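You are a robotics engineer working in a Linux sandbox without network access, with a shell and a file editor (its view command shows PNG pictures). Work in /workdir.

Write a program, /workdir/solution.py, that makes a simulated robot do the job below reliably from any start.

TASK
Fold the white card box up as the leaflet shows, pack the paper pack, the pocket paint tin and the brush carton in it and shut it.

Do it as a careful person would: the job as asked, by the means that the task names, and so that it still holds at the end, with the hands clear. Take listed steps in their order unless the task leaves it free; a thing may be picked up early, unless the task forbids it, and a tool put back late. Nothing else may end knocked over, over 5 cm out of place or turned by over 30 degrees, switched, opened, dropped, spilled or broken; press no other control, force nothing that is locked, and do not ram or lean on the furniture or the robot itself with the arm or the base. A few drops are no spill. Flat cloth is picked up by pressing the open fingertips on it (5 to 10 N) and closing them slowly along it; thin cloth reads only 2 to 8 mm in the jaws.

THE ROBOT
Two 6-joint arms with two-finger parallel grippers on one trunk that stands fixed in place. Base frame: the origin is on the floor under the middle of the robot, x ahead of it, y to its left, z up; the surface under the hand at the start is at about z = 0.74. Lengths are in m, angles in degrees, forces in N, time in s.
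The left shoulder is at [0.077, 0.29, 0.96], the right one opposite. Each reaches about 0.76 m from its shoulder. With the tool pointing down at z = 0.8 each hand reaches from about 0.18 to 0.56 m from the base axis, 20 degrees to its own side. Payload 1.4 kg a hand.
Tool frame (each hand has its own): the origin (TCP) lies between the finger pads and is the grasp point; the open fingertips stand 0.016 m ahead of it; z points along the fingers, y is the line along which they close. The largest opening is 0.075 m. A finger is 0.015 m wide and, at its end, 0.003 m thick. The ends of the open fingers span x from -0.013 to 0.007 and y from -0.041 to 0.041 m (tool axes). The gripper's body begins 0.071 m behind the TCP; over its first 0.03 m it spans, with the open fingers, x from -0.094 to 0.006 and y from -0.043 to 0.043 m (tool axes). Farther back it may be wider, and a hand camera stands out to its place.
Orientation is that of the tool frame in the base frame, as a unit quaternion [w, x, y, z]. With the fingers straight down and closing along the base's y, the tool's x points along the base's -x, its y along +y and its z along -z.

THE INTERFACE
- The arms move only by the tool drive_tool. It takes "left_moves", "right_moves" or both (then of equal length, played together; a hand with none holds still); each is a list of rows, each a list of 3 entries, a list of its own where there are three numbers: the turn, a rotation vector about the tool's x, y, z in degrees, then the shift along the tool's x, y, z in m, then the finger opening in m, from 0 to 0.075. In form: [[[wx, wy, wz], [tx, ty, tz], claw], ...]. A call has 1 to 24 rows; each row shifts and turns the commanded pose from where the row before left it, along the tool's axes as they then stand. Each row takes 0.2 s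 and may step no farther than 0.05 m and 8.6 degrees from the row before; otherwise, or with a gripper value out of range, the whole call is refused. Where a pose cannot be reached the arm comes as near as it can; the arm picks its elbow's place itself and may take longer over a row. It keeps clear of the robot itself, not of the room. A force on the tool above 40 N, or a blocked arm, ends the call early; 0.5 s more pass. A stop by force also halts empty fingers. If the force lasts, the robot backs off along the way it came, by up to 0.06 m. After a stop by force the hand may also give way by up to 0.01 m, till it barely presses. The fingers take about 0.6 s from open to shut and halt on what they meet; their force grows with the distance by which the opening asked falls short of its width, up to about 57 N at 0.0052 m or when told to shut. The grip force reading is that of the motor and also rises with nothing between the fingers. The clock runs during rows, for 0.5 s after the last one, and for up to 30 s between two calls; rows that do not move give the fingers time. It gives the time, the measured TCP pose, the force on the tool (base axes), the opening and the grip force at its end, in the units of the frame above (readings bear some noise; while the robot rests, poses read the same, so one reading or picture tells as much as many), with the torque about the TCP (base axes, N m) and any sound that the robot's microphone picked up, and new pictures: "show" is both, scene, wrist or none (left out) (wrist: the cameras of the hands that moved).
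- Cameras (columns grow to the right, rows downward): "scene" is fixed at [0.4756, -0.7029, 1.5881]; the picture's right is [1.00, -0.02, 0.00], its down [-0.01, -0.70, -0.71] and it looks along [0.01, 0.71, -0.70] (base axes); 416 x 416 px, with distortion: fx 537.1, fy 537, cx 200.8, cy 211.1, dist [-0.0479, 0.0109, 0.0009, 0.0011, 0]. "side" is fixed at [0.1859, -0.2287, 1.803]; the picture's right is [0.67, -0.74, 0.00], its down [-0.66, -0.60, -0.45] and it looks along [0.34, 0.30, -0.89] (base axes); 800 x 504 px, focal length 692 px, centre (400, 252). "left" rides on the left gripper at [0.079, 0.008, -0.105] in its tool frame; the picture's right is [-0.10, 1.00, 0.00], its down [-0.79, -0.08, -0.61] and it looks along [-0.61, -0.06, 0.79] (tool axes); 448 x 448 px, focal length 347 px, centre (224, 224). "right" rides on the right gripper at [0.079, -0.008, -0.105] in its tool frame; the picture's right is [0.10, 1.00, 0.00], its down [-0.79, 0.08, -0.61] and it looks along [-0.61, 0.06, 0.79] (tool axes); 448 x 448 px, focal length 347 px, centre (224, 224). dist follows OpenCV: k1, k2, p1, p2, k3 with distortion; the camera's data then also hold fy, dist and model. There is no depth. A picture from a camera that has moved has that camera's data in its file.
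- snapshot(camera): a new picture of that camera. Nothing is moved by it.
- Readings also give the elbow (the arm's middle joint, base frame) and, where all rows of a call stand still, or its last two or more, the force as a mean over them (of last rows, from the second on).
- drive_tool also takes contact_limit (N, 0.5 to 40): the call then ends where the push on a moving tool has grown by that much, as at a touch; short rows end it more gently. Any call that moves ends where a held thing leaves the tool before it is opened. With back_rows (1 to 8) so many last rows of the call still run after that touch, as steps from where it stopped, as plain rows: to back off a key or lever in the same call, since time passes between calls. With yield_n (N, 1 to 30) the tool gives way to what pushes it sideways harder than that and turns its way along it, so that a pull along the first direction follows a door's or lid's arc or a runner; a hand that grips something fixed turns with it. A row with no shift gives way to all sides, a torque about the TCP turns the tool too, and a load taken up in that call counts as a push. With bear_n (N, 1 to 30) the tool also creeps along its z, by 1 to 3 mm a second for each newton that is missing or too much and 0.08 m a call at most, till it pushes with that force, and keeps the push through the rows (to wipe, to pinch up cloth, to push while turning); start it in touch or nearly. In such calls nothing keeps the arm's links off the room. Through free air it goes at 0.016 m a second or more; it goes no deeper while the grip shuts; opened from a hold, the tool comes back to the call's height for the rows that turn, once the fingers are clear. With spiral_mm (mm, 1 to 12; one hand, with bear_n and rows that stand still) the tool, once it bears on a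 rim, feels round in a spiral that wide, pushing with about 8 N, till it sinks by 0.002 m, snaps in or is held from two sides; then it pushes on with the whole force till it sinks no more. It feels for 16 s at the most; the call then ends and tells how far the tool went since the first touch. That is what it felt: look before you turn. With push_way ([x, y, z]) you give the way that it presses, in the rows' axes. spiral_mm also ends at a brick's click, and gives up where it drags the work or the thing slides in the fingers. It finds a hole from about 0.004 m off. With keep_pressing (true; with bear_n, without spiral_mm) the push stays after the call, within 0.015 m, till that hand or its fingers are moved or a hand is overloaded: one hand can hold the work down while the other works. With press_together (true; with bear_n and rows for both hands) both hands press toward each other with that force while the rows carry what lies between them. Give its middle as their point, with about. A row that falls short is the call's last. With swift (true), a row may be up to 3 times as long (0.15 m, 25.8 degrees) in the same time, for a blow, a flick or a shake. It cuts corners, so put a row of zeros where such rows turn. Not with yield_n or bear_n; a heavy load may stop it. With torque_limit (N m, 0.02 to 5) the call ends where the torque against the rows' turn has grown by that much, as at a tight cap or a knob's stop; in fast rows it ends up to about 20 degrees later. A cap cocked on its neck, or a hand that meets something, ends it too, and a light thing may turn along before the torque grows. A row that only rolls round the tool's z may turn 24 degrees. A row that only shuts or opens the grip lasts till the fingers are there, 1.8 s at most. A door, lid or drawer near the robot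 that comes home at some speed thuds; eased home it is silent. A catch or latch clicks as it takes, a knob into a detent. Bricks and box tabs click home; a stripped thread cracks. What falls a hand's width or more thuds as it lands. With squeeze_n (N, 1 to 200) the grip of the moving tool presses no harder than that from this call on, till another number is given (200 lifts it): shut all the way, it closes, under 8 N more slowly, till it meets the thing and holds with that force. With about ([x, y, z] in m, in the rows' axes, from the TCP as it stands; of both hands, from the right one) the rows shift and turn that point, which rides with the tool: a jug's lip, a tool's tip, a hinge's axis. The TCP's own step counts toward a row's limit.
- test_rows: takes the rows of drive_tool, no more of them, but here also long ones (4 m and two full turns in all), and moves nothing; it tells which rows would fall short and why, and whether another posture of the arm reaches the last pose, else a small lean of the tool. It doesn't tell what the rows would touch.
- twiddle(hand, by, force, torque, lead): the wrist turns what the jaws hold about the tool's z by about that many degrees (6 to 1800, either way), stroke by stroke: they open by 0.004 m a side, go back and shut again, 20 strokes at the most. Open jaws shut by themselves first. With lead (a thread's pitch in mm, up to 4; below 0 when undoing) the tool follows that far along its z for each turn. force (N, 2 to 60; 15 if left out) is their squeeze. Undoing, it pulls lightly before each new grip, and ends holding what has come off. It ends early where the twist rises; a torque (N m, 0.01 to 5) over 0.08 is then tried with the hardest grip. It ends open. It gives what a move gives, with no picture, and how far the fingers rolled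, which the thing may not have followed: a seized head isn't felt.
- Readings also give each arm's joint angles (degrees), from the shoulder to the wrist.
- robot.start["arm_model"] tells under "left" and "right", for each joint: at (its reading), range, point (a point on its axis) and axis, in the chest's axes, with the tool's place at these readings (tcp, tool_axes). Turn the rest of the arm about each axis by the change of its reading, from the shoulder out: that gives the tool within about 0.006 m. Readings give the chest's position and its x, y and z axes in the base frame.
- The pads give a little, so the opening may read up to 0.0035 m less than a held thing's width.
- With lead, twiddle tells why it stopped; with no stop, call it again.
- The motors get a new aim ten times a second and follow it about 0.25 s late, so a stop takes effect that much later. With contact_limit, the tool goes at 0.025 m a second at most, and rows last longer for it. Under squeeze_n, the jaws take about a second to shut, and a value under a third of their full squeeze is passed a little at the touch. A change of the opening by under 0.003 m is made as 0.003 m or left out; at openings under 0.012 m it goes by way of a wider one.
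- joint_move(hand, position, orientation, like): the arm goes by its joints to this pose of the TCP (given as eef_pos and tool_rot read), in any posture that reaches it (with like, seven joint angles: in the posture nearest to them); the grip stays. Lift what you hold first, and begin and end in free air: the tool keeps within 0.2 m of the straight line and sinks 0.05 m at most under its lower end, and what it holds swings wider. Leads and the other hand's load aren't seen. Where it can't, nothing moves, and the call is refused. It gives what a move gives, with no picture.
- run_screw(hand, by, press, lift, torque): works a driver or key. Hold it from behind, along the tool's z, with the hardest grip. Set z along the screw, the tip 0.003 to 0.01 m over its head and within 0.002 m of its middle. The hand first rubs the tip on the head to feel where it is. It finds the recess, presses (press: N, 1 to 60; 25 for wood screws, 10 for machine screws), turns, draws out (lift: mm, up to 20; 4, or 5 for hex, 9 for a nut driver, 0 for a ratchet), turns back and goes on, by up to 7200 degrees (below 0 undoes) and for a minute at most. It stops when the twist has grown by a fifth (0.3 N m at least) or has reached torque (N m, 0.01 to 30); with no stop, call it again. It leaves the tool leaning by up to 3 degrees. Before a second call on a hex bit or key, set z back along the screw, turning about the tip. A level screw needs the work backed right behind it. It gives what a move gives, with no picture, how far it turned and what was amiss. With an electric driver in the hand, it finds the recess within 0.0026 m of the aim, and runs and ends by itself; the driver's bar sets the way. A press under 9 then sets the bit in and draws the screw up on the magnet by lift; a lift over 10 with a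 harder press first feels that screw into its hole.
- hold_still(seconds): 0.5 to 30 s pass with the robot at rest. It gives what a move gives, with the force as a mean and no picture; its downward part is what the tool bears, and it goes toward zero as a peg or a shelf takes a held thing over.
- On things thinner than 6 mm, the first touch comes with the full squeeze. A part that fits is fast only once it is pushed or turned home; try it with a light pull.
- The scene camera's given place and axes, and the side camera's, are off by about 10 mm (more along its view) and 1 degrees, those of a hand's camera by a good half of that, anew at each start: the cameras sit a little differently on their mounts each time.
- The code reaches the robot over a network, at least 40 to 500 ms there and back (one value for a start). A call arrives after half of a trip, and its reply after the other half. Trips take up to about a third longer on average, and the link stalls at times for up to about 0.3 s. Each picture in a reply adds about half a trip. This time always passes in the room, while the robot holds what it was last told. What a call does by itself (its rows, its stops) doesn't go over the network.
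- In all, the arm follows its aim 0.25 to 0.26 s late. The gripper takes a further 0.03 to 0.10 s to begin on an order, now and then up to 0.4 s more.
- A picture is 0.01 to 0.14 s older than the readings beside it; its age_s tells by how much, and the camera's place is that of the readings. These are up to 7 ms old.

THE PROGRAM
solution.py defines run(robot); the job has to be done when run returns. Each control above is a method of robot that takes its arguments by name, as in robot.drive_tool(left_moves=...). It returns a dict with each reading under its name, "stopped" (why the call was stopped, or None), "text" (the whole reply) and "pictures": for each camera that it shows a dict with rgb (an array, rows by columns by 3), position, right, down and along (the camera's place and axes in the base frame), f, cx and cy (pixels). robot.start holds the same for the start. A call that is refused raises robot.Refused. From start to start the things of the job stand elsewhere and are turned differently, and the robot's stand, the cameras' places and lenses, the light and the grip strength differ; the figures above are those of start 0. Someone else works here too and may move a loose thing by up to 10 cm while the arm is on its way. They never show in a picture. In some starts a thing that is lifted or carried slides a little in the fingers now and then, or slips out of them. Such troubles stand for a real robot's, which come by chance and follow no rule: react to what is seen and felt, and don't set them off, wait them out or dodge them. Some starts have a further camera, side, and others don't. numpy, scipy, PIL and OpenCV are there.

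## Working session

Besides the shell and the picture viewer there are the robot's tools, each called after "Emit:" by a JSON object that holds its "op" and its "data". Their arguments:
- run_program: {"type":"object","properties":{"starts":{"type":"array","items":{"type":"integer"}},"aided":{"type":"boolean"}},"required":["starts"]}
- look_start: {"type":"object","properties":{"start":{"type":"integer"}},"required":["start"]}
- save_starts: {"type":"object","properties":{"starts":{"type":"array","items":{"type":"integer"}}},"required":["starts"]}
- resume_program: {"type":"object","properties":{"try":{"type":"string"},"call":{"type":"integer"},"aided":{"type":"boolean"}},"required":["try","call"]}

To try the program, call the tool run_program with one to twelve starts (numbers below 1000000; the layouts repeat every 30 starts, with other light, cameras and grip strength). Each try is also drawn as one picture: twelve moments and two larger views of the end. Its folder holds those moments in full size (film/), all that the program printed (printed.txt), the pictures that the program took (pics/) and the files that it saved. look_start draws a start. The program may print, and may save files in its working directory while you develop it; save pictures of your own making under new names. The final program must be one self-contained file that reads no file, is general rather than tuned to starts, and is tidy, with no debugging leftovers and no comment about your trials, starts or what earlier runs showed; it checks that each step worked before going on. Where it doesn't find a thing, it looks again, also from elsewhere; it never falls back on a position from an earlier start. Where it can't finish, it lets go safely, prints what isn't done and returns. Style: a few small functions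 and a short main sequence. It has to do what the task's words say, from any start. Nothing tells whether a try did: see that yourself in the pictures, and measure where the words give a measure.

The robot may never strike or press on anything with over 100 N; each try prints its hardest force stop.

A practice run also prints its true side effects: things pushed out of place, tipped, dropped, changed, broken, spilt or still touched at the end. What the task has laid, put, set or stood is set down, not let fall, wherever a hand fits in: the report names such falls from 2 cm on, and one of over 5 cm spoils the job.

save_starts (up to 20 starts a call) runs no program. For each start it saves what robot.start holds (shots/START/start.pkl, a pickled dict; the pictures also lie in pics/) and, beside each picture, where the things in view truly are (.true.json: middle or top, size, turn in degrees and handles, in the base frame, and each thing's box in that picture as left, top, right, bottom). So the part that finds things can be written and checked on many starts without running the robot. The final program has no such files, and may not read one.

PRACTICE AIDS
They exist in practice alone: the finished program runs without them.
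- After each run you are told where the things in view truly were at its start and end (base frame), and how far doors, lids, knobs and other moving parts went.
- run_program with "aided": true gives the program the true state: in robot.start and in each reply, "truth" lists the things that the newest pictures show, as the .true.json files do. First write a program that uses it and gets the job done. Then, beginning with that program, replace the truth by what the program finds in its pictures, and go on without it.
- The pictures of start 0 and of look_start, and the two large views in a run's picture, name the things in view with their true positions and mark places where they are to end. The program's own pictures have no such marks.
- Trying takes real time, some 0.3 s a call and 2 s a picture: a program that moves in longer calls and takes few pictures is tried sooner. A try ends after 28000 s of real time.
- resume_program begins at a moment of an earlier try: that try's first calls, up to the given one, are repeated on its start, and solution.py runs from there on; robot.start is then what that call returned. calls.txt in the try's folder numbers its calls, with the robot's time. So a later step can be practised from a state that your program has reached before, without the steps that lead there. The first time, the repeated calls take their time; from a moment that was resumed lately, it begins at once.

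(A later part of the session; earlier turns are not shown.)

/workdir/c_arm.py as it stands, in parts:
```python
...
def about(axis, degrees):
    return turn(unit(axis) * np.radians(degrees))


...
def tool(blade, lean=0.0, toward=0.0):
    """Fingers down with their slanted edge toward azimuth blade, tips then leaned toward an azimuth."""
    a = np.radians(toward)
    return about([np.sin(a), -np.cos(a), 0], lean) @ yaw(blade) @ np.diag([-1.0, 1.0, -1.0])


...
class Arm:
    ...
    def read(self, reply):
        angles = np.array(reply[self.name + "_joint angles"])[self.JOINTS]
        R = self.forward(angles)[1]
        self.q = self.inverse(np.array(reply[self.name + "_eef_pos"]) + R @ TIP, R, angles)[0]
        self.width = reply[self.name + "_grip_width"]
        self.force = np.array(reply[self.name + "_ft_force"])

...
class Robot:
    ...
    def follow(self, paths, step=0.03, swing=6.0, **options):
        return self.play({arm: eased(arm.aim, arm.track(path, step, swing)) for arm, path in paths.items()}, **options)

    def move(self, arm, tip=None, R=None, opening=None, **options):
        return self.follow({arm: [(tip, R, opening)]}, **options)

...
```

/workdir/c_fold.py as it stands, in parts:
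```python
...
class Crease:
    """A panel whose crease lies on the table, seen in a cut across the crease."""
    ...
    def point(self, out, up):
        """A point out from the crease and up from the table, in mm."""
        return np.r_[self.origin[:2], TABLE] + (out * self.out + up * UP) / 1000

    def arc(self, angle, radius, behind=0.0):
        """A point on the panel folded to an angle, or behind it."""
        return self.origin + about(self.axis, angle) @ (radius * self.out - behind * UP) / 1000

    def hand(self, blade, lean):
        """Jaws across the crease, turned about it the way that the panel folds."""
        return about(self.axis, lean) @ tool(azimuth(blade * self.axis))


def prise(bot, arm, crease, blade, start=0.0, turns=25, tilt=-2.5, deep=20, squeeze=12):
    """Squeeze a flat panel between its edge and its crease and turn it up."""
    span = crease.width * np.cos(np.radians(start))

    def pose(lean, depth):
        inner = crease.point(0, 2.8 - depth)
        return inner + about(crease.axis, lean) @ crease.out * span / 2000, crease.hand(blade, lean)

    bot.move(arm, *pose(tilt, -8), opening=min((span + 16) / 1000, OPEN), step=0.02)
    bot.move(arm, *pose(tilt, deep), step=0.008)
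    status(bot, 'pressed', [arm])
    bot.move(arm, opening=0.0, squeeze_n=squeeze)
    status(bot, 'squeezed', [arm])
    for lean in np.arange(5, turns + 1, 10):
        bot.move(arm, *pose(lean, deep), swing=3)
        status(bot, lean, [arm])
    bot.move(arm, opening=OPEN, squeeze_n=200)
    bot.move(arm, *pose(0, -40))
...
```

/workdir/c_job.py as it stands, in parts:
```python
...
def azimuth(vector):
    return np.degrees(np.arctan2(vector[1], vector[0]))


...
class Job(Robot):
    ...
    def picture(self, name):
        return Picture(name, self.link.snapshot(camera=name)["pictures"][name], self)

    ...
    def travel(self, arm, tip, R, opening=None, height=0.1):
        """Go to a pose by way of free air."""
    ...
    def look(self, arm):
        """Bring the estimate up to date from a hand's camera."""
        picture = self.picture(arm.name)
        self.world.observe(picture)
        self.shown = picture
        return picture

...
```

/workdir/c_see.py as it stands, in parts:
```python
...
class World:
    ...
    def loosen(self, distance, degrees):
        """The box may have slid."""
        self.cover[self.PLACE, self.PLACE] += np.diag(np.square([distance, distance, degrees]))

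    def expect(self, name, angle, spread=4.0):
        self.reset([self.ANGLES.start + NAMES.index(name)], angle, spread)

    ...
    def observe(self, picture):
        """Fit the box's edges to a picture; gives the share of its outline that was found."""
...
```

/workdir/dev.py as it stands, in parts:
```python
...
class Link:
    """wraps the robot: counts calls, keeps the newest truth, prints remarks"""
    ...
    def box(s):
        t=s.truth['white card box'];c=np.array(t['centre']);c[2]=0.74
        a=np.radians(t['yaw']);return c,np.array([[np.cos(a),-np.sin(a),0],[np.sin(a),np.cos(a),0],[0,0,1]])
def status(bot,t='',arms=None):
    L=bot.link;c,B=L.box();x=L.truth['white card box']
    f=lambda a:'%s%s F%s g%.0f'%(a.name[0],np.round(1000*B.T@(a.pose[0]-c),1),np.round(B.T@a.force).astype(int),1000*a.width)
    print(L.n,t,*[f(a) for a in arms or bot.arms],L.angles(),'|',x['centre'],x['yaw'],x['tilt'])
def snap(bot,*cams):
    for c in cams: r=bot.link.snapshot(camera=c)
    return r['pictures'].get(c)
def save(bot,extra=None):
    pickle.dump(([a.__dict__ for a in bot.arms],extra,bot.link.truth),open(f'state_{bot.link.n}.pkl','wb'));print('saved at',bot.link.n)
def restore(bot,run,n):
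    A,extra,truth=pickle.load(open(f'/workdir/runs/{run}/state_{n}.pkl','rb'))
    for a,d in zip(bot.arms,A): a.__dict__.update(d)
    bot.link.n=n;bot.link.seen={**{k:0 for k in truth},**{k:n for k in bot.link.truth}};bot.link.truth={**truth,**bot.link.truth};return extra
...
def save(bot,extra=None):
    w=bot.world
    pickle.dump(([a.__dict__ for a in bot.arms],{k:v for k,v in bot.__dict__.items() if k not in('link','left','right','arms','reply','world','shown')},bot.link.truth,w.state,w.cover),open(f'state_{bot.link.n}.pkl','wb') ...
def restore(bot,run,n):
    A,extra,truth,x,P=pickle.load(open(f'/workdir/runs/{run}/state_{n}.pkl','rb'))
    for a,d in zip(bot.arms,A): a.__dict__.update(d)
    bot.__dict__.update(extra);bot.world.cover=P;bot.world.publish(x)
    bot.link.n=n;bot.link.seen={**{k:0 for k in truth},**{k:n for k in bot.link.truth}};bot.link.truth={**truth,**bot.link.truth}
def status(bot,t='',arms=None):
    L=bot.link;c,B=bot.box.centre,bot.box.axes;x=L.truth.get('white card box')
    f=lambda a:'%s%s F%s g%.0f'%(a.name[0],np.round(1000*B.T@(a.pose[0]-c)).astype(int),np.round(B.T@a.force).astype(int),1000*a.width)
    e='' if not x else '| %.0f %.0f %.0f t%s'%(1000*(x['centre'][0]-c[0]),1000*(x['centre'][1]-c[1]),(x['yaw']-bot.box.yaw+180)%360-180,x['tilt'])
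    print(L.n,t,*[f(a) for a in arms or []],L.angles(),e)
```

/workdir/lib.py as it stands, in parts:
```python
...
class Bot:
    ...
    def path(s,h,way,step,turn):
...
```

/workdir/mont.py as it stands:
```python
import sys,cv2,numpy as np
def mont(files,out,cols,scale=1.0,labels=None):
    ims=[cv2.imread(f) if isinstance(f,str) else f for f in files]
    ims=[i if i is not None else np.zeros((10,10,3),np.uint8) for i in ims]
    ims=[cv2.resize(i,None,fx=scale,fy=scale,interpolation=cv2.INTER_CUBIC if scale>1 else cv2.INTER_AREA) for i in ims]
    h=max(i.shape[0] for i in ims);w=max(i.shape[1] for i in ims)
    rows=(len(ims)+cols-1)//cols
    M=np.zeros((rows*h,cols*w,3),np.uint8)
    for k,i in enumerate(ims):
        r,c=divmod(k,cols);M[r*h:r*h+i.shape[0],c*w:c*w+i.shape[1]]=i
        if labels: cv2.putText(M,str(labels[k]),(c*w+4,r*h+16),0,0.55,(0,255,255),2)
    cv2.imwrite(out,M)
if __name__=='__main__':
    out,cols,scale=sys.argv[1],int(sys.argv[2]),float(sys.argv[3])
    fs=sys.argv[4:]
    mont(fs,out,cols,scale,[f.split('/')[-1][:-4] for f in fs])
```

Emit:
{"op": "resume_program", "data": {"try": "016_start18", "call": 18, "aided": true}}

```text
start 18: the program ran to its end; ended at 182 s after 71 calls; force stops 0; side effects: none; picture: runs/018_start18/film.png
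truly, at the start (base frame, m): white card box middle [0.425, 0.082, 0.741], turned 0.0 degrees; paper pack middle [0.293, -0.107, 0.748], turned 147.0 degrees; white card box inside top [0.425, 0.083, 0.743], turned 0.0 degrees; pocket paint tin middle [0.311, -0.221, 0.749], turned -162.0 degrees; brush carton middle [0.585, -0.137, 0.748], turned -134.0 degrees; white card box left side middle [0.313, 0.081, 0.741], turned to 0.0 degrees (shut 90.0, open 0.0); white card box left back ear middle [0.313, 0.182, 0.741], turned to 0.0 degrees (shut 90.0, open 0.0); white card box left front ear middle [0.313, -0.021, 0.741], turned to -0.0 degrees (shut 90.0, open 0.0); white card box back wall middle [0.424, 0.183, 0.741], turned to -0.0 degrees (shut 90.0, open 0.0); white card box front wall middle [0.425, -0.02, 0.741], turned to -0.0 degrees (shut 90.0, open 0.0); white card box wall top middle [0.425, -0.049, 0.741], turned to -0.0 degrees (shut 90.0, open 0.0); white card box left lid wing middle [0.323, 0.283, 0.741], turned to 0.0 degrees (shut 90.0, open 0.0); white card box inner wall middle [0.425, -0.077, 0.741], turned to -0.0 degrees (shut 90.0, open 0.0); white card box lid middle [0.424, 0.28, 0.741], turned to 0.0 degrees (shut 90.0, open 0.0); white card box right side middle [0.536, 0.082, 0.741], turned to 0.0 degrees (shut 90.0, open 0.0); white card box right back ear middle [0.536, 0.183, 0.741], turned to 0.0 degrees (shut 90.0, open 0.0)
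truly, at the end (base frame, m): white card box middle [0.418, 0.085, 0.742], turned 4.0 degrees; paper pack middle [0.293, -0.107, 0.748], turned 147.0 degrees; white card box inside top [0.418, 0.086, 0.743], turned 4.0 degrees; pocket paint tin middle [0.311, -0.221, 0.749], turned -162.0 degrees; brush carton middle [0.585, -0.137, 0.748], turned -134.0 degrees; white card box lid flap middle [0.397, 0.374, 0.743], turned to 3.8 degrees (shut 90.0, open 0.0); white card box lid middle [0.404, 0.283, 0.742], turned to -0.2 degrees (shut 90.0, open 0.0); white card box right lid wing middle [0.505, 0.293, 0.742], turned to 0.0 degrees (shut 90.0, open 0.0); white card box left lid wing middle [0.303, 0.278, 0.745], turned to 9.8 degrees (shut 90.0, open 0.0); white card box back wall middle [0.411, 0.186, 0.742], turned to 0.2 degrees (shut 90.0, open 0.0); white card box right back ear middle [0.522, 0.194, 0.742], turned to 0.1 degrees (shut 90.0, open 0.0); white card box left back ear middle [0.3, 0.178, 0.742], turned to 0.0 degrees (shut 90.0, open 0.0); white page block middle [0.484, 0.666, 0.801], turned 0.0 degrees; white card box right side middle [0.53, 0.093, 0.742], turned to 0.0 degrees (shut 90.0, open 0.0); white card box left side middle [0.307, 0.077, 0.742], turned to 1.3 degrees (shut 90.0, open 0.0); brass thumb nut middle [0.319, 0.7, 0.746], turned -90.0 degrees
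truly, parts that move: white card box left side turns from 90 (shut) to 0 (open) degrees: 0 at the start, 0 to 8.9 on the way, 1.3 at the end; white card box left back ear turns from 90 (shut) to 0 (open) degrees: 0 at the start, 0 to 0 on the way, 0 at the end; white card box left front ear turns from 90 (shut) to 0 (open) degrees: -0 at the start, -0 to -0 on the way, 0 at the end; white card box back wall turns from 90 (shut) to 0 (open) degrees: -0 at the start, -0 to 0.2 on the way, 0.2 at the end; white card box front wall turns from 90 (shut) to 0 (open) degrees: -0 at the start, -0 to 0.1 on the way, 0 at the end; white card box wall top turns from 90 (shut) to 0 (open) degrees: -0 at the start, -0 to -0 on the way, -0 at the end; white card box left lid wing turns from 90 (shut) to 0 (open) degrees: 0 at the start, 0 to 28.5 on the way, 9.8 at the end; white card box inner wall turns from 90 (shut) to 0 (open) degrees: -0 at the start, -0 to -0 on the way, -0 at the end
   36    0] F[-2  1 19] g66  | 11 3 0 t0
23 squeezed l[-115   38    1] F[-4  0 18] g49  | 6 2 0 t0
24 5 l[-114   38    4] F[-5  0 14] g49 L=8 | 6 2 0 t0
25 15 l[-111   37    6] F[-1  0 12] g30  | 4 3 1 t0
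26 25 l[-107   36    3] F[-1  2  5] g0  | -1 3 2 t0
27 35 l[-107   36    4] F[-2  2  4] g0  | -1 3 2 t0
29 rest L=1 | 8 9 2 t0
left side [  1.     1.55 113.  ]
34 pressed l[-113   38    0] F[-3  1 20] g66 L=1 | 10 5 0 t0
35 squeezed l[-115   39    0] F[-4  1 20] g51 L=1 | 6 5 -1 t0
36 5 l[-114   39    3] F[-5  1 14] g51 L=9 | 6 5 -1 t0
37 15 l[-112   38    6] F[-1  3  9] g36 L=1 | 5 5 0 t0
38 25 l[-107   37    4] F[0 1 6] g3 L=1 | -1 5 1 t0
39 35 l[-107   37    3] F[-3  2  3] g0  | -1 5 1 t0
41 rest L=1 | 7 9 0 t0
left wing [  0.97   2.42 108.  ]
46 pressed l[-108  216   -3] F[-7 -5 31] g56 L=1 | 10 -3 -1 t0
47 squeezed l[-102  216   -2] F[-7 -6 29] g46 L=1 | 10 -3 -1 t0
48 5 l[-101  215    2] F[-6 -4 22] g46 L=1 LW=9 | 10 -3 -1 t0
49 15 l[-100  215    7] F[-3 -2 17] g45 L=1 LW=20 | 11 -3 -1 t0
50 25 l[-98 214   8] F[ 0 -2 13] g31 L=1 LW=8 | 10 -3 -1 t0
51 35 l[-97 214   3] F[ 0 -1  5] g0 L=1 LW=6 | 7 -2 0 t0
53 rest L=1 LW=6 | 9 -0 -1 t0
left wing [  0.96   0.18 107.  ]
58 pressed l[-107  215   -2] F[-7 -5 30] g56 L=1 LW=6 | 12 -1 -0 t0
59 squeezed l[-102  216   -3] F[-6 -5 29] g46 L=1 LW=8 | 12 -1 -0 t0
60 5 l[-100  215    2] F[-4 -3 23] g45 L=1 LW=17 | 12 -1 -0 t0
61 15 l[-99 215   6] F[-3 -3 18] g44 L=1 LW=28 | 12 -1 -0 t0
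62 25 l[-97 216   6] F[ 0  0 11] g22 L=1 LW=10 | 12 -1 -0 t0
63 35 l[-94 215   2] F[ 0 -1  6] g0 L=1 LW=10 | 8 0 2 t0
65 rest L=1 LW=10 | 9 0 1 t0
flap [ 0.87  1.34 76.  ]
70 pressed l[ -2 290   0] F[-2 -1 13] g57 L=1 LW=10 | 13 -6 0 t0
71 squeezed l[ -2 292  -1] F[-2  1 14] g35 L=1 LW=10 | 13 -4 0 t0
72 5 l[ -1 293   4] F[ 3  2 10] g32 L=1 LW=10 flap=9 | 13 -4 0 t0
73 15 l[  1 291   4] F[-1 -1 12] g16 L=1 LW=10 | 14 -2 0 t0
74 25 l[  2 287   3] F[-2 -1  7] g0 L=1 LW=10 | 14 3 0 t0
75 35 l[  1 287   4] F[-3  0  6] g0 L=1 LW=10 | 14 3 0 t0
77 rest L=1 LW=10 | 14 -8 0 t0
flap [ 0.88  0.42 75.  ]
82 pressed l[ -1 290   0] F[-1  0 13] g57 L=1 LW=10 | 14 -6 -0 t0
83 squeezed l[  0 293  -1] F[ 1  3 16] g36 L=1 LW=10 | 14 -3 -0 t0
84 5 l[  1 293   4] F[ 1  2 10] g34 L=1 LW=10 flap=9 | 14 -4 -0 t0
85 15 l[  1 292   7] F[ 0  0 14] g34 L=1 LW=10 flap=18 | 14 -4 -0 t0
86 25 l[  1 290   7] F[-2 -1  8] g18 L=1 LW=10 flap=1 | 14 -1 -0 t0
87 35 l[  2 288   4] F[-3 -1  6] g0 L=1 LW=10 | 14 6 -0 t0
89 rest L=1 LW=10 flap=4 | 16 -15 1 t0
saved at 89
```

```bash
cd /workdir && python3 - <<'E'
s=open('c_fold.py').read()
i=s.index('def prise')
s=s[:i]+'''def stroke(crease, angle, most):
    """Where the inner fingertip pins, and the leans and openings that fold a panel on from an angle."""
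    width, polar = crease.width, lambda a: np.array([np.cos(np.radians(a)), np.sin(np.radians(a))])
    edge = width * polar(angle) - [0, 1.4]
    inset = np.sqrt(68 ** 2 - edge[1] ** 2) - edge[0]
    first = max(-2.3, azimuth(edge + [inset, 0]) - 17)
    height = (edge + [inset, 0]) @ polar(first + 90)
    steps = []
    for lean in np.linspace(first, max(most, first), 8):
        slope = np.arcsin(min((height + inset * polar(lean)[1]) / width, 0.95))
        steps.append((lean, inset * polar(lean)[0] + width * np.cos(slope)))
    if np.degrees(slope) > 38:
        steps += [(lean, gap) for gap in np.arange(steps[-1][1] - 6, 14, -6)]
    return inset, steps


def fold(bot, arm, crease, blade, angle, most=35, deep=20, more=8, squeeze=7):
    inset, steps = stroke(crease, angle, most)

    def pose(lean, gap, depth):
        inner = crease.point(-inset, 2.8 - depth)
        return inner + about(crease.axis, lean) @ crease.out * gap / 2000, crease.hand(blade, lean)

    lean, gap = steps[0]
    bot.move(arm, *pose(lean, 75, -45), opening=OPEN)
    bot.move(arm, *pose(lean, 75, -8), step=0.02)
    bot.move(arm, *pose(lean, 75, deep), step=0.008)
    status(bot, 'pressed %.0f %.0f'%(inset,lean), [arm])
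    bot.move(arm, *pose(lean, gap, deep), opening=(gap - 7) / 1000, squeeze_n=squeeze)
    for part in (steps[1:4], steps[4:8], steps[8:]):
      if part:
        bot.follow({arm: [(*pose(lean, gap, deep + more), (gap - 7) / 1000) for lean, gap in part]})
        status(bot, '  %.0f %.0f'%part[-1], [arm])
    lean, gap = steps[-1]
    bot.follow({arm: [(*pose(lean, gap, -5), None), (*pose(min(lean, 15), 75, -25), OPEN), (*pose(0, 60, -65), None)]}, squeeze_n=200)
from dev import status
'''
open('c_fold.py','w').write(s)
E
cat > solution.py <<'E'
import sys; sys.path.insert(0,'/workdir')
from c_fold import *
from dev import *
def run(robot):
    bot=Job(Link(robot));L,R=bot.arms;w=bot.world
    restore(bot,'016_start18',18)
    for name,sh,al,wd,b,kw in[('left side','L',35,49.7,-1,dict(most=32)),('flap','flap',0,41.4,1,dict(most=40))]:
      for k in range(5):
        c=Crease(bot.box,name,al,wd);w.loosen(8,2)
        bot.travel(L,c.point(10,80),c.hand(b,0),OPEN,0.07)
        p=bot.picture('left');a=bot.link.truth[sh]['now'];w.expect(name,a,2);w.observe(p);print(name,a,np.round(w.last,2))
        if a>76 or k==4: break
        fold(bot,L,Crease(bot.box,name,al,wd),b,a,**kw)
    save(bot)
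E
```

```text
(no output)
```

Emit:
{"op": "resume_program", "data": {"try": "016_start18", "call": 18, "aided": true}}

```text
start 18: the program ran to its end; ended at 162 s after 76 calls; force stops 0; side effects: none; picture: runs/019_start18/film.png
truly, at the start (base frame, m): white card box middle [0.425, 0.082, 0.741], turned 0.0 degrees; paper pack middle [0.293, -0.107, 0.748], turned 147.0 degrees; white card box inside top [0.425, 0.083, 0.743], turned 0.0 degrees; pocket paint tin middle [0.311, -0.221, 0.749], turned -162.0 degrees; brush carton middle [0.585, -0.137, 0.748], turned -134.0 degrees; white card box left side middle [0.313, 0.081, 0.741], turned to 0.0 degrees (shut 90.0, open 0.0); white card box left back ear middle [0.313, 0.182, 0.741], turned to 0.0 degrees (shut 90.0, open 0.0); white card box left front ear middle [0.313, -0.021, 0.741], turned to -0.0 degrees (shut 90.0, open 0.0); white card box back wall middle [0.424, 0.183, 0.741], turned to -0.0 degrees (shut 90.0, open 0.0); white card box front wall middle [0.425, -0.02, 0.741], turned to -0.0 degrees (shut 90.0, open 0.0); white card box wall top middle [0.425, -0.049, 0.741], turned to -0.0 degrees (shut 90.0, open 0.0); white card box left lid wing middle [0.323, 0.283, 0.741], turned to 0.0 degrees (shut 90.0, open 0.0); white card box inner wall middle [0.425, -0.077, 0.741], turned to -0.0 degrees (shut 90.0, open 0.0); white card box lid middle [0.424, 0.28, 0.741], turned to 0.0 degrees (shut 90.0, open 0.0); white card box right side middle [0.536, 0.082, 0.741], turned to 0.0 degrees (shut 90.0, open 0.0); white card box right back ear middle [0.536, 0.183, 0.741], turned to 0.0 degrees (shut 90.0, open 0.0)
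truly, at the end (base frame, m): white card box middle [0.436, 0.074, 0.742], turned 0.0 degrees; paper pack middle [0.293, -0.107, 0.748], turned 147.0 degrees; white card box inside top [0.436, 0.076, 0.743], turned 0.0 degrees; pocket paint tin middle [0.311, -0.221, 0.749], turned -162.0 degrees; brush carton middle [0.585, -0.137, 0.748], turned -134.0 degrees; white card box lid flap middle [0.437, 0.364, 0.742], turned to 0.1 degrees (shut 90.0, open 0.0); white card box lid middle [0.437, 0.272, 0.741], turned to 0.0 degrees (shut 90.0, open 0.0); white card box left lid wing middle [0.336, 0.276, 0.742], turned to 0.0 degrees (shut 90.0, open 0.0); white card box right lid wing middle [0.538, 0.275, 0.742], turned to 0.0 degrees (shut 90.0, open 0.0); white card box back wall middle [0.436, 0.176, 0.742], turned to -0.0 degrees (shut 90.0, open 0.0); white card box left back ear middle [0.326, 0.176, 0.749], turned to 0.0 degrees (shut 90.0, open 0.0); white card box right back ear middle [0.548, 0.175, 0.742], turned to 0.1 degrees (shut 90.0, open 0.0); white card box left side middle [0.326, 0.074, 0.749], turned to 17.2 degrees (shut 90.0, open 0.0); white page block middle [0.484, 0.666, 0.801], turned 0.0 degrees; white card box right side middle [0.548, 0.074, 0.742], turned to 0.0 degrees (shut 90.0, open 0.0); leaflet middle [0.755, 0.184, 0.873], turned -103.0 degrees
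truly, parts that move: white card box left side turns from 90 (shut) to 0 (open) degrees: 0 at the start, 0 to 37.8 on the way, 17.2 at the end; white card box left back ear turns from 90 (shut) to 0 (open) degrees: 0 at the start, 0 to 0 on the way, 0 at the end; white card box left front ear turns from 90 (shut) to 0 (open) degrees: -0 at the start, -0 to -0 on the way, 0 at the end; white card box back wall turns from 90 (shut) to 0 (open) degrees: -0 at the start, -0.1 to -0 on the way, -0 at the end; white card box front wall turns from 90 (shut) to 0 (open) degrees: -0 at the start, -0 to 0.1 on the way, 0 at the end; white card box wall top turns from 90 (shut) to 0 (open) degrees: -0 at the start, -0 to -0 on the way, -0 at the end; white card box left lid wing turns from 90 (shut) to 0 (open) degrees: 0 at the start, 0 to 0 on the way, 0 at the end; white card box inner wall turns from 90 (shut) to 0 (open) degrees: -0 at the start, -0 to -0 on the way, -0 at the end
left side 0.0 [  1.     0.59 158.  ]
23 pressed 18 -2 l[-109   37    0] F[-3  1 20] g75  | 11 3 0 t0
25   12 67 l[-103   38    8] F[-4  1 16] g60 L=1 | 10 2 0 t0
26   32 64 l[-99  38  18] F[-1  1 11] g57 L=1 | 10 2 0 t0
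left side 1.4 [  1.    0.4 154. ]
32 pressed 18 -2 l[-109   37    0] F[-2  0 19] g75 L=1 | 9 1 -0 t0
34   12 67 l[-105   38    8] F[-5  2 15] g62 L=20 | 8 1 -0 t0
35   32 64 l[-101   37   18] F[-2  1 10] g57 L=7 | 10 1 -0 t0
left side 7.1 [  1.     0.35 150.  ]
41 pressed 19 -2 l[-108   37    0] F[-3  1 18] g74 L=7 | 9 1 -0 t0
43   12 66 l[-105   38    8] F[-5  0 16] g61 L=20 | 9 1 -0 t0
44   32 62 l[-101   38   18] F[-2  1 10] g56 L=8 | 9 1 -0 t0
left side 8.5 [  1.     0.37 151.  ]
50 pressed 19 -2 l[-108   36    0] F[-1  0 18] g75 L=8 | 8 1 -0 t0
52   12 66 l[-105   37    8] F[-4  0 15] g60 L=27 | 8 1 -0 t0
53   32 62 l[-101   37   17] F[-1  2  9] g55 L=38 | 9 1 -0 t0
left side 17.2 [  1.     0.37 151.  ]
flap 0.0 [ 0.97  1.73 87.  ]
61 pressed 27 -2 l[ -1 280  -1] F[-3 -1 11] g74 L=17 | 13 -6 0 t0
63   16 66 l[  1 278   9] F[ 0  1 15] g60 L=17 | 13 -6 0 t0
64   40 57 l[  2 269  19] F[-4 -1 10] g49 L=17 | 13 -5 0 t0
flap 0.0 [ 0.94  0.57 88.  ]
70 pressed 27 -2 l[ -2 280  -1] F[-1 -1 12] g75 L=17 | 13 -6 1 t0
72   16 66 l[  0 276   9] F[-1  0 14] g61 L=17 | 14 -5 -0 t0
73   40 57 l[  1 268  20] F[-4 -2 11] g51 L=17 | 14 -3 -0 t0
flap 0.0 [ 0.94  0.5  89.  ]
79 pressed 27 -2 l[ -2 279  -1] F[ 0 -1 11] g74 L=17 | 14 -6 0 t0
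81   16 66 l[  0 276   9] F[ 0  0 14] g58 L=17 | 14 -6 0 t0
82   40 57 l[  1 268  21] F[-3 -2 11] g52 L=17 | 14 -6 0 t0
flap 0.0 [ 0.95  0.33 87.  ]
88 pressed 27 -2 l[ -2 280  -1] F[-2 -2 13] g74 L=17 | 13 -6 0 t0
90   16 66 l[ -1 276   9] F[-2 -1 15] g58 L=17 | 14 -5 0 t0
91   40 57 l[  0 268  20] F[-3 -2 11] g51 L=17 | 14 -4 0 t0
flap 0.1 [ 0.94  0.25 88.  ]
saved at 94
```

```bash
cd /workdir && cat > solution.py <<'E'
import sys; sys.path.insert(0,'/workdir')
from c_fold import *
from dev import *
def run(robot):
    bot=Job(Link(robot));L,R=bot.arms;w=bot.world
    restore(bot,'019_start18',94)
    bot.travel(R,bot.box.at(30,-95,20),tool(50,30,50),0.06);bot.move(R,bot.box.at(30,-95,-24),step=0.01)
    c=Crease(bot.box,'left side',35,49.7);b=-1;w.loosen(8,2)
    bot.travel(L,c.point(10,80),c.hand(b,0),OPEN,0.07);bot.look(L);print(np.round(w.last,2));status(bot,'',[R])
    c=Crease(bot.box,'left side',35,49.7)
    def at(p,lean,up=0): return p-about(c.axis,lean)@c.out*0.0375+up*UP,c.hand(b,lean),None
    F=[]
    for up in(0,0.07):
        bot.follow({L:[at(c.point(62,60),-30,up),at(c.point(62,10),-30,up),at(c.point(58,2),-30,up)]},step=0.02)
        bot.follow({L:[at(c.point(40,2),-30,up)]},step=0.006);F.append(L.force);status(bot,'in',[L]) if up==0 else 0
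        for a in(30,45,60,75,90,110,130,150,170):
            bot.follow({L:[at(c.arc(a,38,2),-30+25*max(0,a-90)/80,up)]},step=0.005);F.append(L.force)
            if up==0: status(bot,a,[L])
        if up==0:
            bot.follow({L:[at(c.arc(a,42,3),-15) for a in(150,130,110,90,70,55)]},step=0.008);bot.follow({L:[at(c.point(40,90),-15)]});status(bot,'rest')
    F=np.array(F);print(np.round((F[:10]-F[10:])@bot.box.axes,1)[:,[0,2]].T)
    snap(bot,'side','scene');save(bot)
E
```

```text
(no output)
```

Emit:
{"op": "resume_program", "data": {"try": "019_start18", "call": 94, "aided": true}}

```text
start 18: the program ran to its end; ended at 203 s after 31 calls; force stops 0; side effects: kit box is still touched; kit box left side is still touched; picture: runs/020_start18/film.png
truly, at the start (base frame, m): white card box middle [0.425, 0.082, 0.741], turned 0.0 degrees; paper pack middle [0.293, -0.107, 0.748], turned 147.0 degrees; white card box inside top [0.425, 0.083, 0.743], turned 0.0 degrees; pocket paint tin middle [0.311, -0.221, 0.749], turned -162.0 degrees; brush carton middle [0.585, -0.137, 0.748], turned -134.0 degrees; white card box left side middle [0.313, 0.081, 0.741], turned to 0.0 degrees (shut 90.0, open 0.0); white card box left back ear middle [0.313, 0.182, 0.741], turned to 0.0 degrees (shut 90.0, open 0.0); white card box left front ear middle [0.313, -0.021, 0.741], turned to -0.0 degrees (shut 90.0, open 0.0); white card box back wall middle [0.424, 0.183, 0.741], turned to -0.0 degrees (shut 90.0, open 0.0); white card box front wall middle [0.425, -0.02, 0.741], turned to -0.0 degrees (shut 90.0, open 0.0); white card box wall top middle [0.425, -0.049, 0.741], turned to -0.0 degrees (shut 90.0, open 0.0); white card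 box left lid wing middle [0.323, 0.283, 0.741], turned to 0.0 degrees (shut 90.0, open 0.0); white card box inner wall middle [0.425, -0.077, 0.741], turned to -0.0 degrees (shut 90.0, open 0.0); white card box lid middle [0.424, 0.28, 0.741], turned to 0.0 degrees (shut 90.0, open 0.0); white card box right side middle [0.536, 0.082, 0.741], turned to 0.0 degrees (shut 90.0, open 0.0); white card box right back ear middle [0.536, 0.183, 0.741], turned to 0.0 degrees (shut 90.0, open 0.0)
truly, at the end (base frame, m): white card box middle [0.484, 0.087, 0.742], turned -9.0 degrees; paper pack middle [0.293, -0.107, 0.748], turned 147.0 degrees; white card box inside top [0.484, 0.088, 0.743], turned -9.0 degrees; pocket paint tin middle [0.311, -0.221, 0.749], turned -162.0 degrees; brush carton middle [0.585, -0.137, 0.748], turned -134.0 degrees; white card box front wall middle [0.468, -0.014, 0.742], turned to 0.8 degrees (shut 90.0, open 0.0); white card box left side middle [0.376, 0.103, 0.753], turned to 25.7 degrees (shut 90.0, open 0.0); white card box wall top middle [0.464, -0.042, 0.742], turned to 0.1 degrees (shut 90.0, open 0.0); white card box inner wall middle [0.459, -0.069, 0.743], turned to -0.0 degrees (shut 90.0, open 0.0); white card box left back ear middle [0.392, 0.203, 0.753], turned to 0.0 degrees (shut 90.0, open 0.0); white card box right front ear middle [0.578, -0.032, 0.742], turned to 1.2 degrees (shut 90.0, open 0.0); white card box left front ear middle [0.36, 0.002, 0.753], turned to 0.6 degrees (shut 90.0, open 0.0); white card box back wall middle [0.499, 0.187, 0.742], turned to -0.2 degrees (shut 90.0, open 0.0); white card box right side middle [0.594, 0.07, 0.742], turned to 0.0 degrees (shut 90.0, open 0.0); white card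 box left lid wing middle [0.415, 0.301, 0.742], turned to 0.0 degrees (shut 90.0, open 0.0); white card box lid middle [0.514, 0.283, 0.742], turned to 0.1 degrees (shut 90.0, open 0.0)
truly, parts that move: white card box left side turns from 90 (shut) to 0 (open) degrees: 0 at the start, 0 to 37.8 on the way, 25.7 at the end; white card box left back ear turns from 90 (shut) to 0 (open) degrees: 0 at the start, 0 to 0 on the way, 0 at the end; white card box left front ear turns from 90 (shut) to 0 (open) degrees: -0 at the start, -0 to 0.6 on the way, 0.6 at the end; white card box back wall turns from 90 (shut) to 0 (open) degrees: -0 at the start, -1.4 to -0 on the way, -0.2 at the end; white card box front wall turns from 90 (shut) to 0 (open) degrees: -0 at the start, -0 to 2.5 on the way, 0.8 at the end; white card box wall top turns from 90 (shut) to 0 (open) degrees: -0 at the start, -0 to 0.1 on the way, 0.1 at the end; white card box left lid wing turns from 90 (shut) to 0 (open) degrees: 0 at the start, 0 to 0 on the way, 0 at the end; white card box inner wall turns from 90 (shut) to 0 (open) degrees: -0 at the start, -0 to -0 on the way, -0 at the end
back=-1 front=1 RF=1 | 31 14 -4 t1
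108 130 l[-61  56  31] F[-7  4  2] g75 L=31 LF=1 front=1 RF=1 | 36 13 -5 t0
109 150 l[-54  57  24] F[-8  6  1] g74 L=26 LF=1 front=1 RF=1 | 44 10 -8 t0
  ! 110 left hand out of reach, approached as far as the arm can: row 1 (row 1: the arm would meet the other arm; short by 0.005 m and 2.0 degrees)
110 170 l[-54  57  24] F[-8  6  1] g74 L=26 LF=1 front=1 RF=1 | 44 10 -8 t0
  ! 111 left hand out of reach, approached as far as the arm can: row 4 (row 4: the arm would meet the other arm; short by 0.006 m and 1.0 degrees)
  ! 112 left hand out of reach, approached as far as the arm can: row 1 (row 1: the arm would meet the other arm; short by 0.034 m and 4.0 degrees)
112 rest L=26 LF=1 front=1 RF=1 | 49 8 -9 t0
  ! 113 left hand out of reach, approached as far as the arm can: row 1 (row 1: the arm would meet the other arm; short by 0.023 m and 4.0 degrees)
  ! 114 left hand out of reach, approached as far as the arm can: row 1 (row 1: the arm would meet the other arm; short by 0.012 m and 3.0 degrees)
  ! 115 left hand out of reach, approached as far as the arm can: row 1 (row 1: the arm would meet the other arm; short by 0.011 m and 3.0 degrees)
  ! 116 left hand out of reach, approached as far as the arm can: row 1 (row 1: the arm would meet the other arm; short by 0.011 m and 2.0 degrees)
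  ! 117 left hand out of reach, approached as far as the arm can: row 1 (row 1: the arm would meet the other arm; short by 0.011 m and 2.0 degrees)
  ! 118 left hand out of reach, approached as far as the arm can: row 1 (row 1: the arm would meet the other arm; short by 0.011 m and 2.0 degrees)
  ! 119 left hand out of reach, approached as far as the arm can: row 1 (row 1: the arm would meet the other arm; short by 0.011 m and 2.0 degrees)
  ! 120 left hand out of reach, approached as far as the arm can: row 1 (row 1: the arm would meet the other arm; short by 0.011 m and 2.0 degrees)
  ! 121 left hand out of reach, approached as far as the arm can: row 1 (row 1: the arm would meet the other arm; short by 0.011 m and 1.0 degrees)
  ! 122 left hand out of reach, approached as far as the arm can: row 1 (row 1: the arm would meet the other arm; short by 0.016 m and 2.0 degrees)
  ! 123 left hand out of reach, approached as far as the arm can: row 1 (row 1: the arm would meet the other arm; short by 0.018 m and 2.0 degrees)
[[-3.5  5.9  5.1  4.5  2.4  1.6  0.7  0.2 -2.7 -0.9]
 [15.2 -0.3 -1.3 -0.7  2.2  1.1  1.9  3.6  4.   3.5]]
saved at 125
```

```bash
cd /workdir && head -12 runs/020_start18/printed.txt | cut -c1-140; ls runs/020_start18/film; python3 - <<'E'
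import cv2,glob
from mont import mont
f=sorted(glob.glob('runs/020_start18/film/*.png'));print(cv2.imread(f[0]).shape)
mont([f[-3],f[-2]]+glob.glob('runs/020_start18/pics/*_side.png')[-1:],'v/a.png',3,1)
E
```

```text
[  1.     2.05 124.  ]
99  r[ 24 -86   4] F[-5 -5 15] g60 L=17 | 11 4 1 t0
101 in l[-115   37   19] F[-10   1  13] g75 L=17 | 11 4 1 t0
102 30 l[-95  35  32] F[-1 -1 -2] g75 L=20 | 12 5 1 t0
103 45 l[-91  37  39] F[-1 -1 -3] g75 L=24 back=-1 front=1 RF=1 | 15 7 -0 t1
104 60 l[-86  40  44] F[-1  1 -3] g75 L=28 back=-1 front=2 RF=2 | 19 9 -0 t2
105 75 l[-81  44  45] F[-4  2  0] g75 L=30 LF=1 back=-1 front=2 RF=2 | 22 12 -2 t2
106 90 l[-76  48  45] F[-5  2 -1] g75 L=31 LF=1 back=-1 front=2 RF=2 | 26 13 -3 t3
107 110 l[-67  53  39] F[-6  4  0] g75 L=32 LF=1 back=-1 front=1 RF=1 | 31 14 -4 t1
108 130 l[-61  56  31] F[-7  4  2] g75 L=31 LF=1 front=1 RF=1 | 36 13 -5 t0
109 150 l[-54  57  24] F[-8  6  1] g74 L=26 LF=1 front=1 RF=1 | 44 10 -8 t0
  ! 110 left hand out of reach, approached as far as the arm can: row 1 (row 1: the arm would meet the other arm; short by 0.005 m and 2.0 d
00_40s.png
01_53s.png
02_65s.png
03_76s.png
04_89s.png
05_101s.png
06_122s.png
07_138s.png
08_155s.png
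09_177s.png
10_197s.png
11_203s.png
(400, 640, 3)
```

View /workdir/v/a.png

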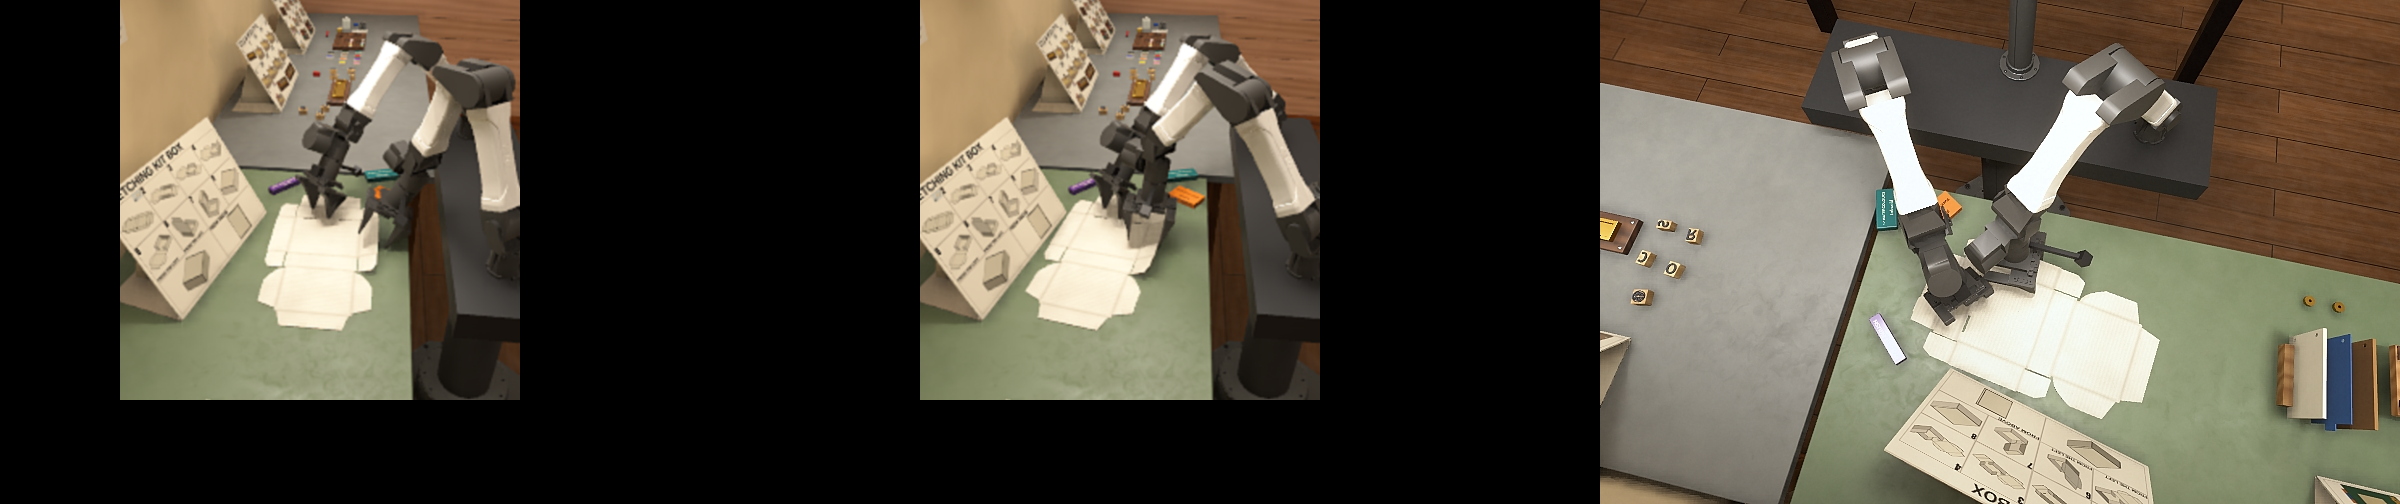

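```bash
cd /workdir && cut -c1-110 runs/015_start18/printed.txt | head -12; cut -c1-110 runs/014_start18/printed.txt | head -40
cat > solution.py <<'E'
import sys; sys.path.insert(0,'/workdir')
from c_fold import *
from dev import *
def run(robot):
    bot=Job(Link(robot));L,R=bot.arms;w=bot.world
    restore(bot,'016_start18',18)
    B=bot.box.axes;P=bot.box.at
    def st(t):
        x=bot.link.truth['white card box']['centre']
        print(t,np.round(1000*B.T@(L.pose[0]-bot.box.centre),1),np.round(B.T@L.force,1),'g%.1f gf%.1f'%(1000*L.width,bot.reply['left_grip_force']),np.round(1000*np.array(x[:2])))
    bot.travel(L,P(-30,60,80),B@tool(0),0.05,0.07);bot.look(L)
    P=bot.box.at
    for z in(20,12,-2,-10,-20,-30,-20,-10,-2,12):
        bot.move(L,P(-30,60,z),step=0.004);st(('z',z))
    for depth in(20,):
        bot.move(L,P(-30,60,-depth),step=0.004)
        for y in(70,85,100,120,100,80,60):
            bot.move(L,P(-30,y,-depth),step=0.004);st(('y',y))
        bot.move(L,P(-30,60,15),step=0.01)
    for y in(85,120,80):
        bot.move(L,P(-30,y,15),step=0.004);st(('air',y))
    for sq in(3,6,9,12):
        bot.move(L,P(-30,60,10),opening=0.05,squeeze_n=200);bot.move(L,P(-30,60,-20),step=0.005);bot.move(L,opening=0.02,squeeze_n=sq);st(('sq',sq))
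    bot.move(L,P(-30,60,15),opening=0.05,squeeze_n=200)
E
```

```text
96 (130, 0) l[  3.8 263.3  24.4] F[2 5 2] g0 LW=1 flap=126 | [0.416, 0.088, 0.741] -5.0 0
98    rest l[  2.5 305.1  55.6] F[-1  0 -3] g0 LW=1? flap=76 | [0.416, 0.088, 0.741] -5.0 0
100 (130, 0) l[  4.7 262.8  27.7] F[3 3 0] g0 LW=1 flap=126 | [0.416, 0.088, 0.741] -5.0 0
102    rest l[  3.6 303.7  55. ] F[ 1 -1 -2] g0 LW=1? flap=76 | [0.416, 0.089, 0.741] -5.0 0
104 (130, 20) l[  4.2 262.9  27.5] F[4 4 0] g0 LW=1 flap=124 | [0.416, 0.089, 0.741] -5.0 0
105  l[  4.5 261.8  27.6] F[ 2  4 -1] g0 LW=1 flap=126 | [0.416, 0.089, 0.741] -5.0 0
107    rest l[  2.7 305.   55.6] F[-2 -1 -2] g0 LW=1? flap=76 | [0.416, 0.089, 0.741] -5.0 0
109 (150, 0) l[  4.5 257.4  19.9] F[2 4 2] g0 LW=1 flap=143 | [0.416, 0.089, 0.741] -5.0 0
111    rest l[  1.8 305.5  55.6] F[-1 -1 -1] g0 LW=1 flap=80 | [0.416, 0.089, 0.741] -5.0 0
113 (165, 0) l[  3.6 248.1  17.2] F[0 3 3] g0 LW=1 flap=157 | [0.417, 0.089, 0.741] -5.0 0
115    rest l[  1.9 304.3  54.5] F[-1  0 -2] g0 LW=1 flap=86 | [0.417, 0.09, 0.741] -5.0 0
117 (190, 0) l[  3.6 242.    8.6] F[-1  3  6] g0 LW=1 flap=172 | [0.417, 0.09, 0.741] -5.0 0
--- 0 0
25  gf0.1 l[-21.8 299.5   3. ] F[-1 -1 11] g60 flap=26 | [0.417, 0.096, 0.742] -2.0 0
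27  gf8.9 l[-19.2 295.4   5.4] F[-1  5  8] g32 flap=29 | [0.417, 0.101, 0.742] -2.0 0
28  gf14.2 l[-17.9 296.    8.3] F[ 0  5 11] g27 flap=35 | [0.416, 0.1, 0.742] -2.0 0
29  gf15.0 l[-17.8 295.8   9.4] F[-1  6 10] g25 flap=38 | [0.416, 0.1, 0.742] -2.0 0
30 turned gf15.4 l[-17.7 294.5  14.4] F[ 1  3 10] g21 flap=47 | [0.416, 0.1, 0.742] -2.0 0
32 back gf10.6 l[-17.7 293.1  17.3] F[2 5 8] g18 flap=53 | [0.416, 0.1, 0.742] -2.0 0
33  gf0.1 l[-15.5 306.2  20.6] F[-2 -1  0] g60 flap=27 | [0.417, 0.095, 0.742] -2.0 0
34  gf0.1 l[-18.9 309.1  65.7] F[-1  0 -2] g60 flap=27 | [0.417, 0.095, 0.742] -2.0 0
--- 0 20
40  gf0.1 l[-22.2 299.5   2.8] F[-1 -1 12] g60 flap=27 | [0.417, 0.095, 0.742] -2.0 0
42  gf12.7 l[-19.7 296.2   6.1] F[-1  4 10] g31 flap=30 | [0.417, 0.099, 0.742] -2.0 0
43  gf12.8 l[-19.6 296.4   7.8] F[ 0  5 10] g28 flap=33 | [0.417, 0.099, 0.742] -2.0 0
44  gf14.6 l[-19.8 296.    9.6] F[ 0  5 11] g25 flap=36 | [0.417, 0.099, 0.742] -2.0 0
45 turned gf15.5 l[-19.5 294.9  13.8] F[2 5 9] g22 flap=45 | [0.417, 0.099, 0.742] -2.0 0
46  gf17.0 l[-19.5 294.8  14.4] F[ 1  3 10] g21 flap=46 | [0.417, 0.099, 0.742] -2.0 0
47 back gf12.3 l[-19.3 293.8  17. ] F[0 4 9] g18 flap=51 | [0.417, 0.099, 0.742] -2.0 0
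48  gf0.0 l[-13.7 307.2  20. ] F[-3 -1  1] g60 flap=27 | [0.417, 0.094, 0.742] -2.0 0
49  gf0.1 l[-16.5 311.3  65.1] F[ 0  0 -1] g60 flap=27 | [0.417, 0.094, 0.742] -2.0 0
--- -25 0
55  gf0.0 l[-24.9 298.8   2.8] F[-1 -2 13] g60 flap=27 | [0.417, 0.094, 0.742] -2.0 0
57  gf3.2 l[-22.6 295.7   3. ] F[-1  2  5] g36 flap=26 | [0.417, 0.099, 0.742] -2.0 0
58  gf11.5 l[-22.1 295.8   6.2] F[ 0  5 10] g30 flap=32 | [0.417, 0.099, 0.742] -2.0 0
59  gf13.7 l[-22.2 295.8   7.5] F[ 0  6 10] g28 flap=34 | [0.417, 0.099, 0.742] -2.0 0
60 turned gf15.6 l[-22.7 286.7  19.5] F[-1  0 14] g21 flap=73 | [0.417, 0.099, 0.742] -2.0 0
61 back gf48.7 l[-23.1 278.5  15.2] F[-2  0 10] g2 flap=89 | [0.418, 0.098, 0.742] -2.0 0
62  gf0.0 l[-27.2 304.8   8. ] F[ 0 -1 -2] g60 flap=42 | [0.418, 0.087, 0.742] -3.0 0
63  gf0.0 l[-27.5 302.   54.3] F[-1  0 -2] g60 flap=42 | [0.418, 0.087, 0.742] -3.0 0
--- -45 0
68  gf0.0 l[-21.2 300.1   3. ] F[-1 -1 10] g60 flap=42 | [0.418, 0.087, 0.742] -3.0 0
70  gf0.1 l[-19.7 293.7   3.1] F[3 3 7] g35 flap=40 | [0.419, 0.094, 0.742] -3.0 0
71  gf0.5 l[-19.5 285.9   3.5] F[2 4 6] g21 flap=56 | [0.419, 0.095, 0.742] -3.0 0
72  gf4.7 l[-20.4 276.6   4.1] F[1 3 8] g4 flap=82 | [0.42, 0.095, 0.742] -3.0 0
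73 turned gf22.8 l[-16.9 276.9  13. ] F[-2  2 12] g16 lid=2 flap=107 | [0.413, 0.081, 0.742] -4.0 0
74 back gf19.5 l[-20.5 279.2   6.2] F[-4 -2  6] g2 flap=89 | [0.413, 0.086, 0.742] -4.0 0
75  gf0.0 l[-19.9 302.4  10.9] F[-2 -1  0] g60 flap=60 | [0.413, 0.084, 0.742] -4.0 0
76  gf0.1 l[-20.9 300.4  57. ] F[ 0  0 -1] g60 flap=60 | [0.413, 0.084, 0.742] -4.0 0
--- -45 20
81  gf0.1 l[-27.5 298.5   2.6] F[ 1 -1 12] g60 flap=60 | [0.413, 0.084, 0.742] -4.0 0
83  gf0.2 l[-26.4 294.8   2.9] F[1 2 8] g37 flap=59 | [0.413, 0.088, 0.742] -4.0 0
```

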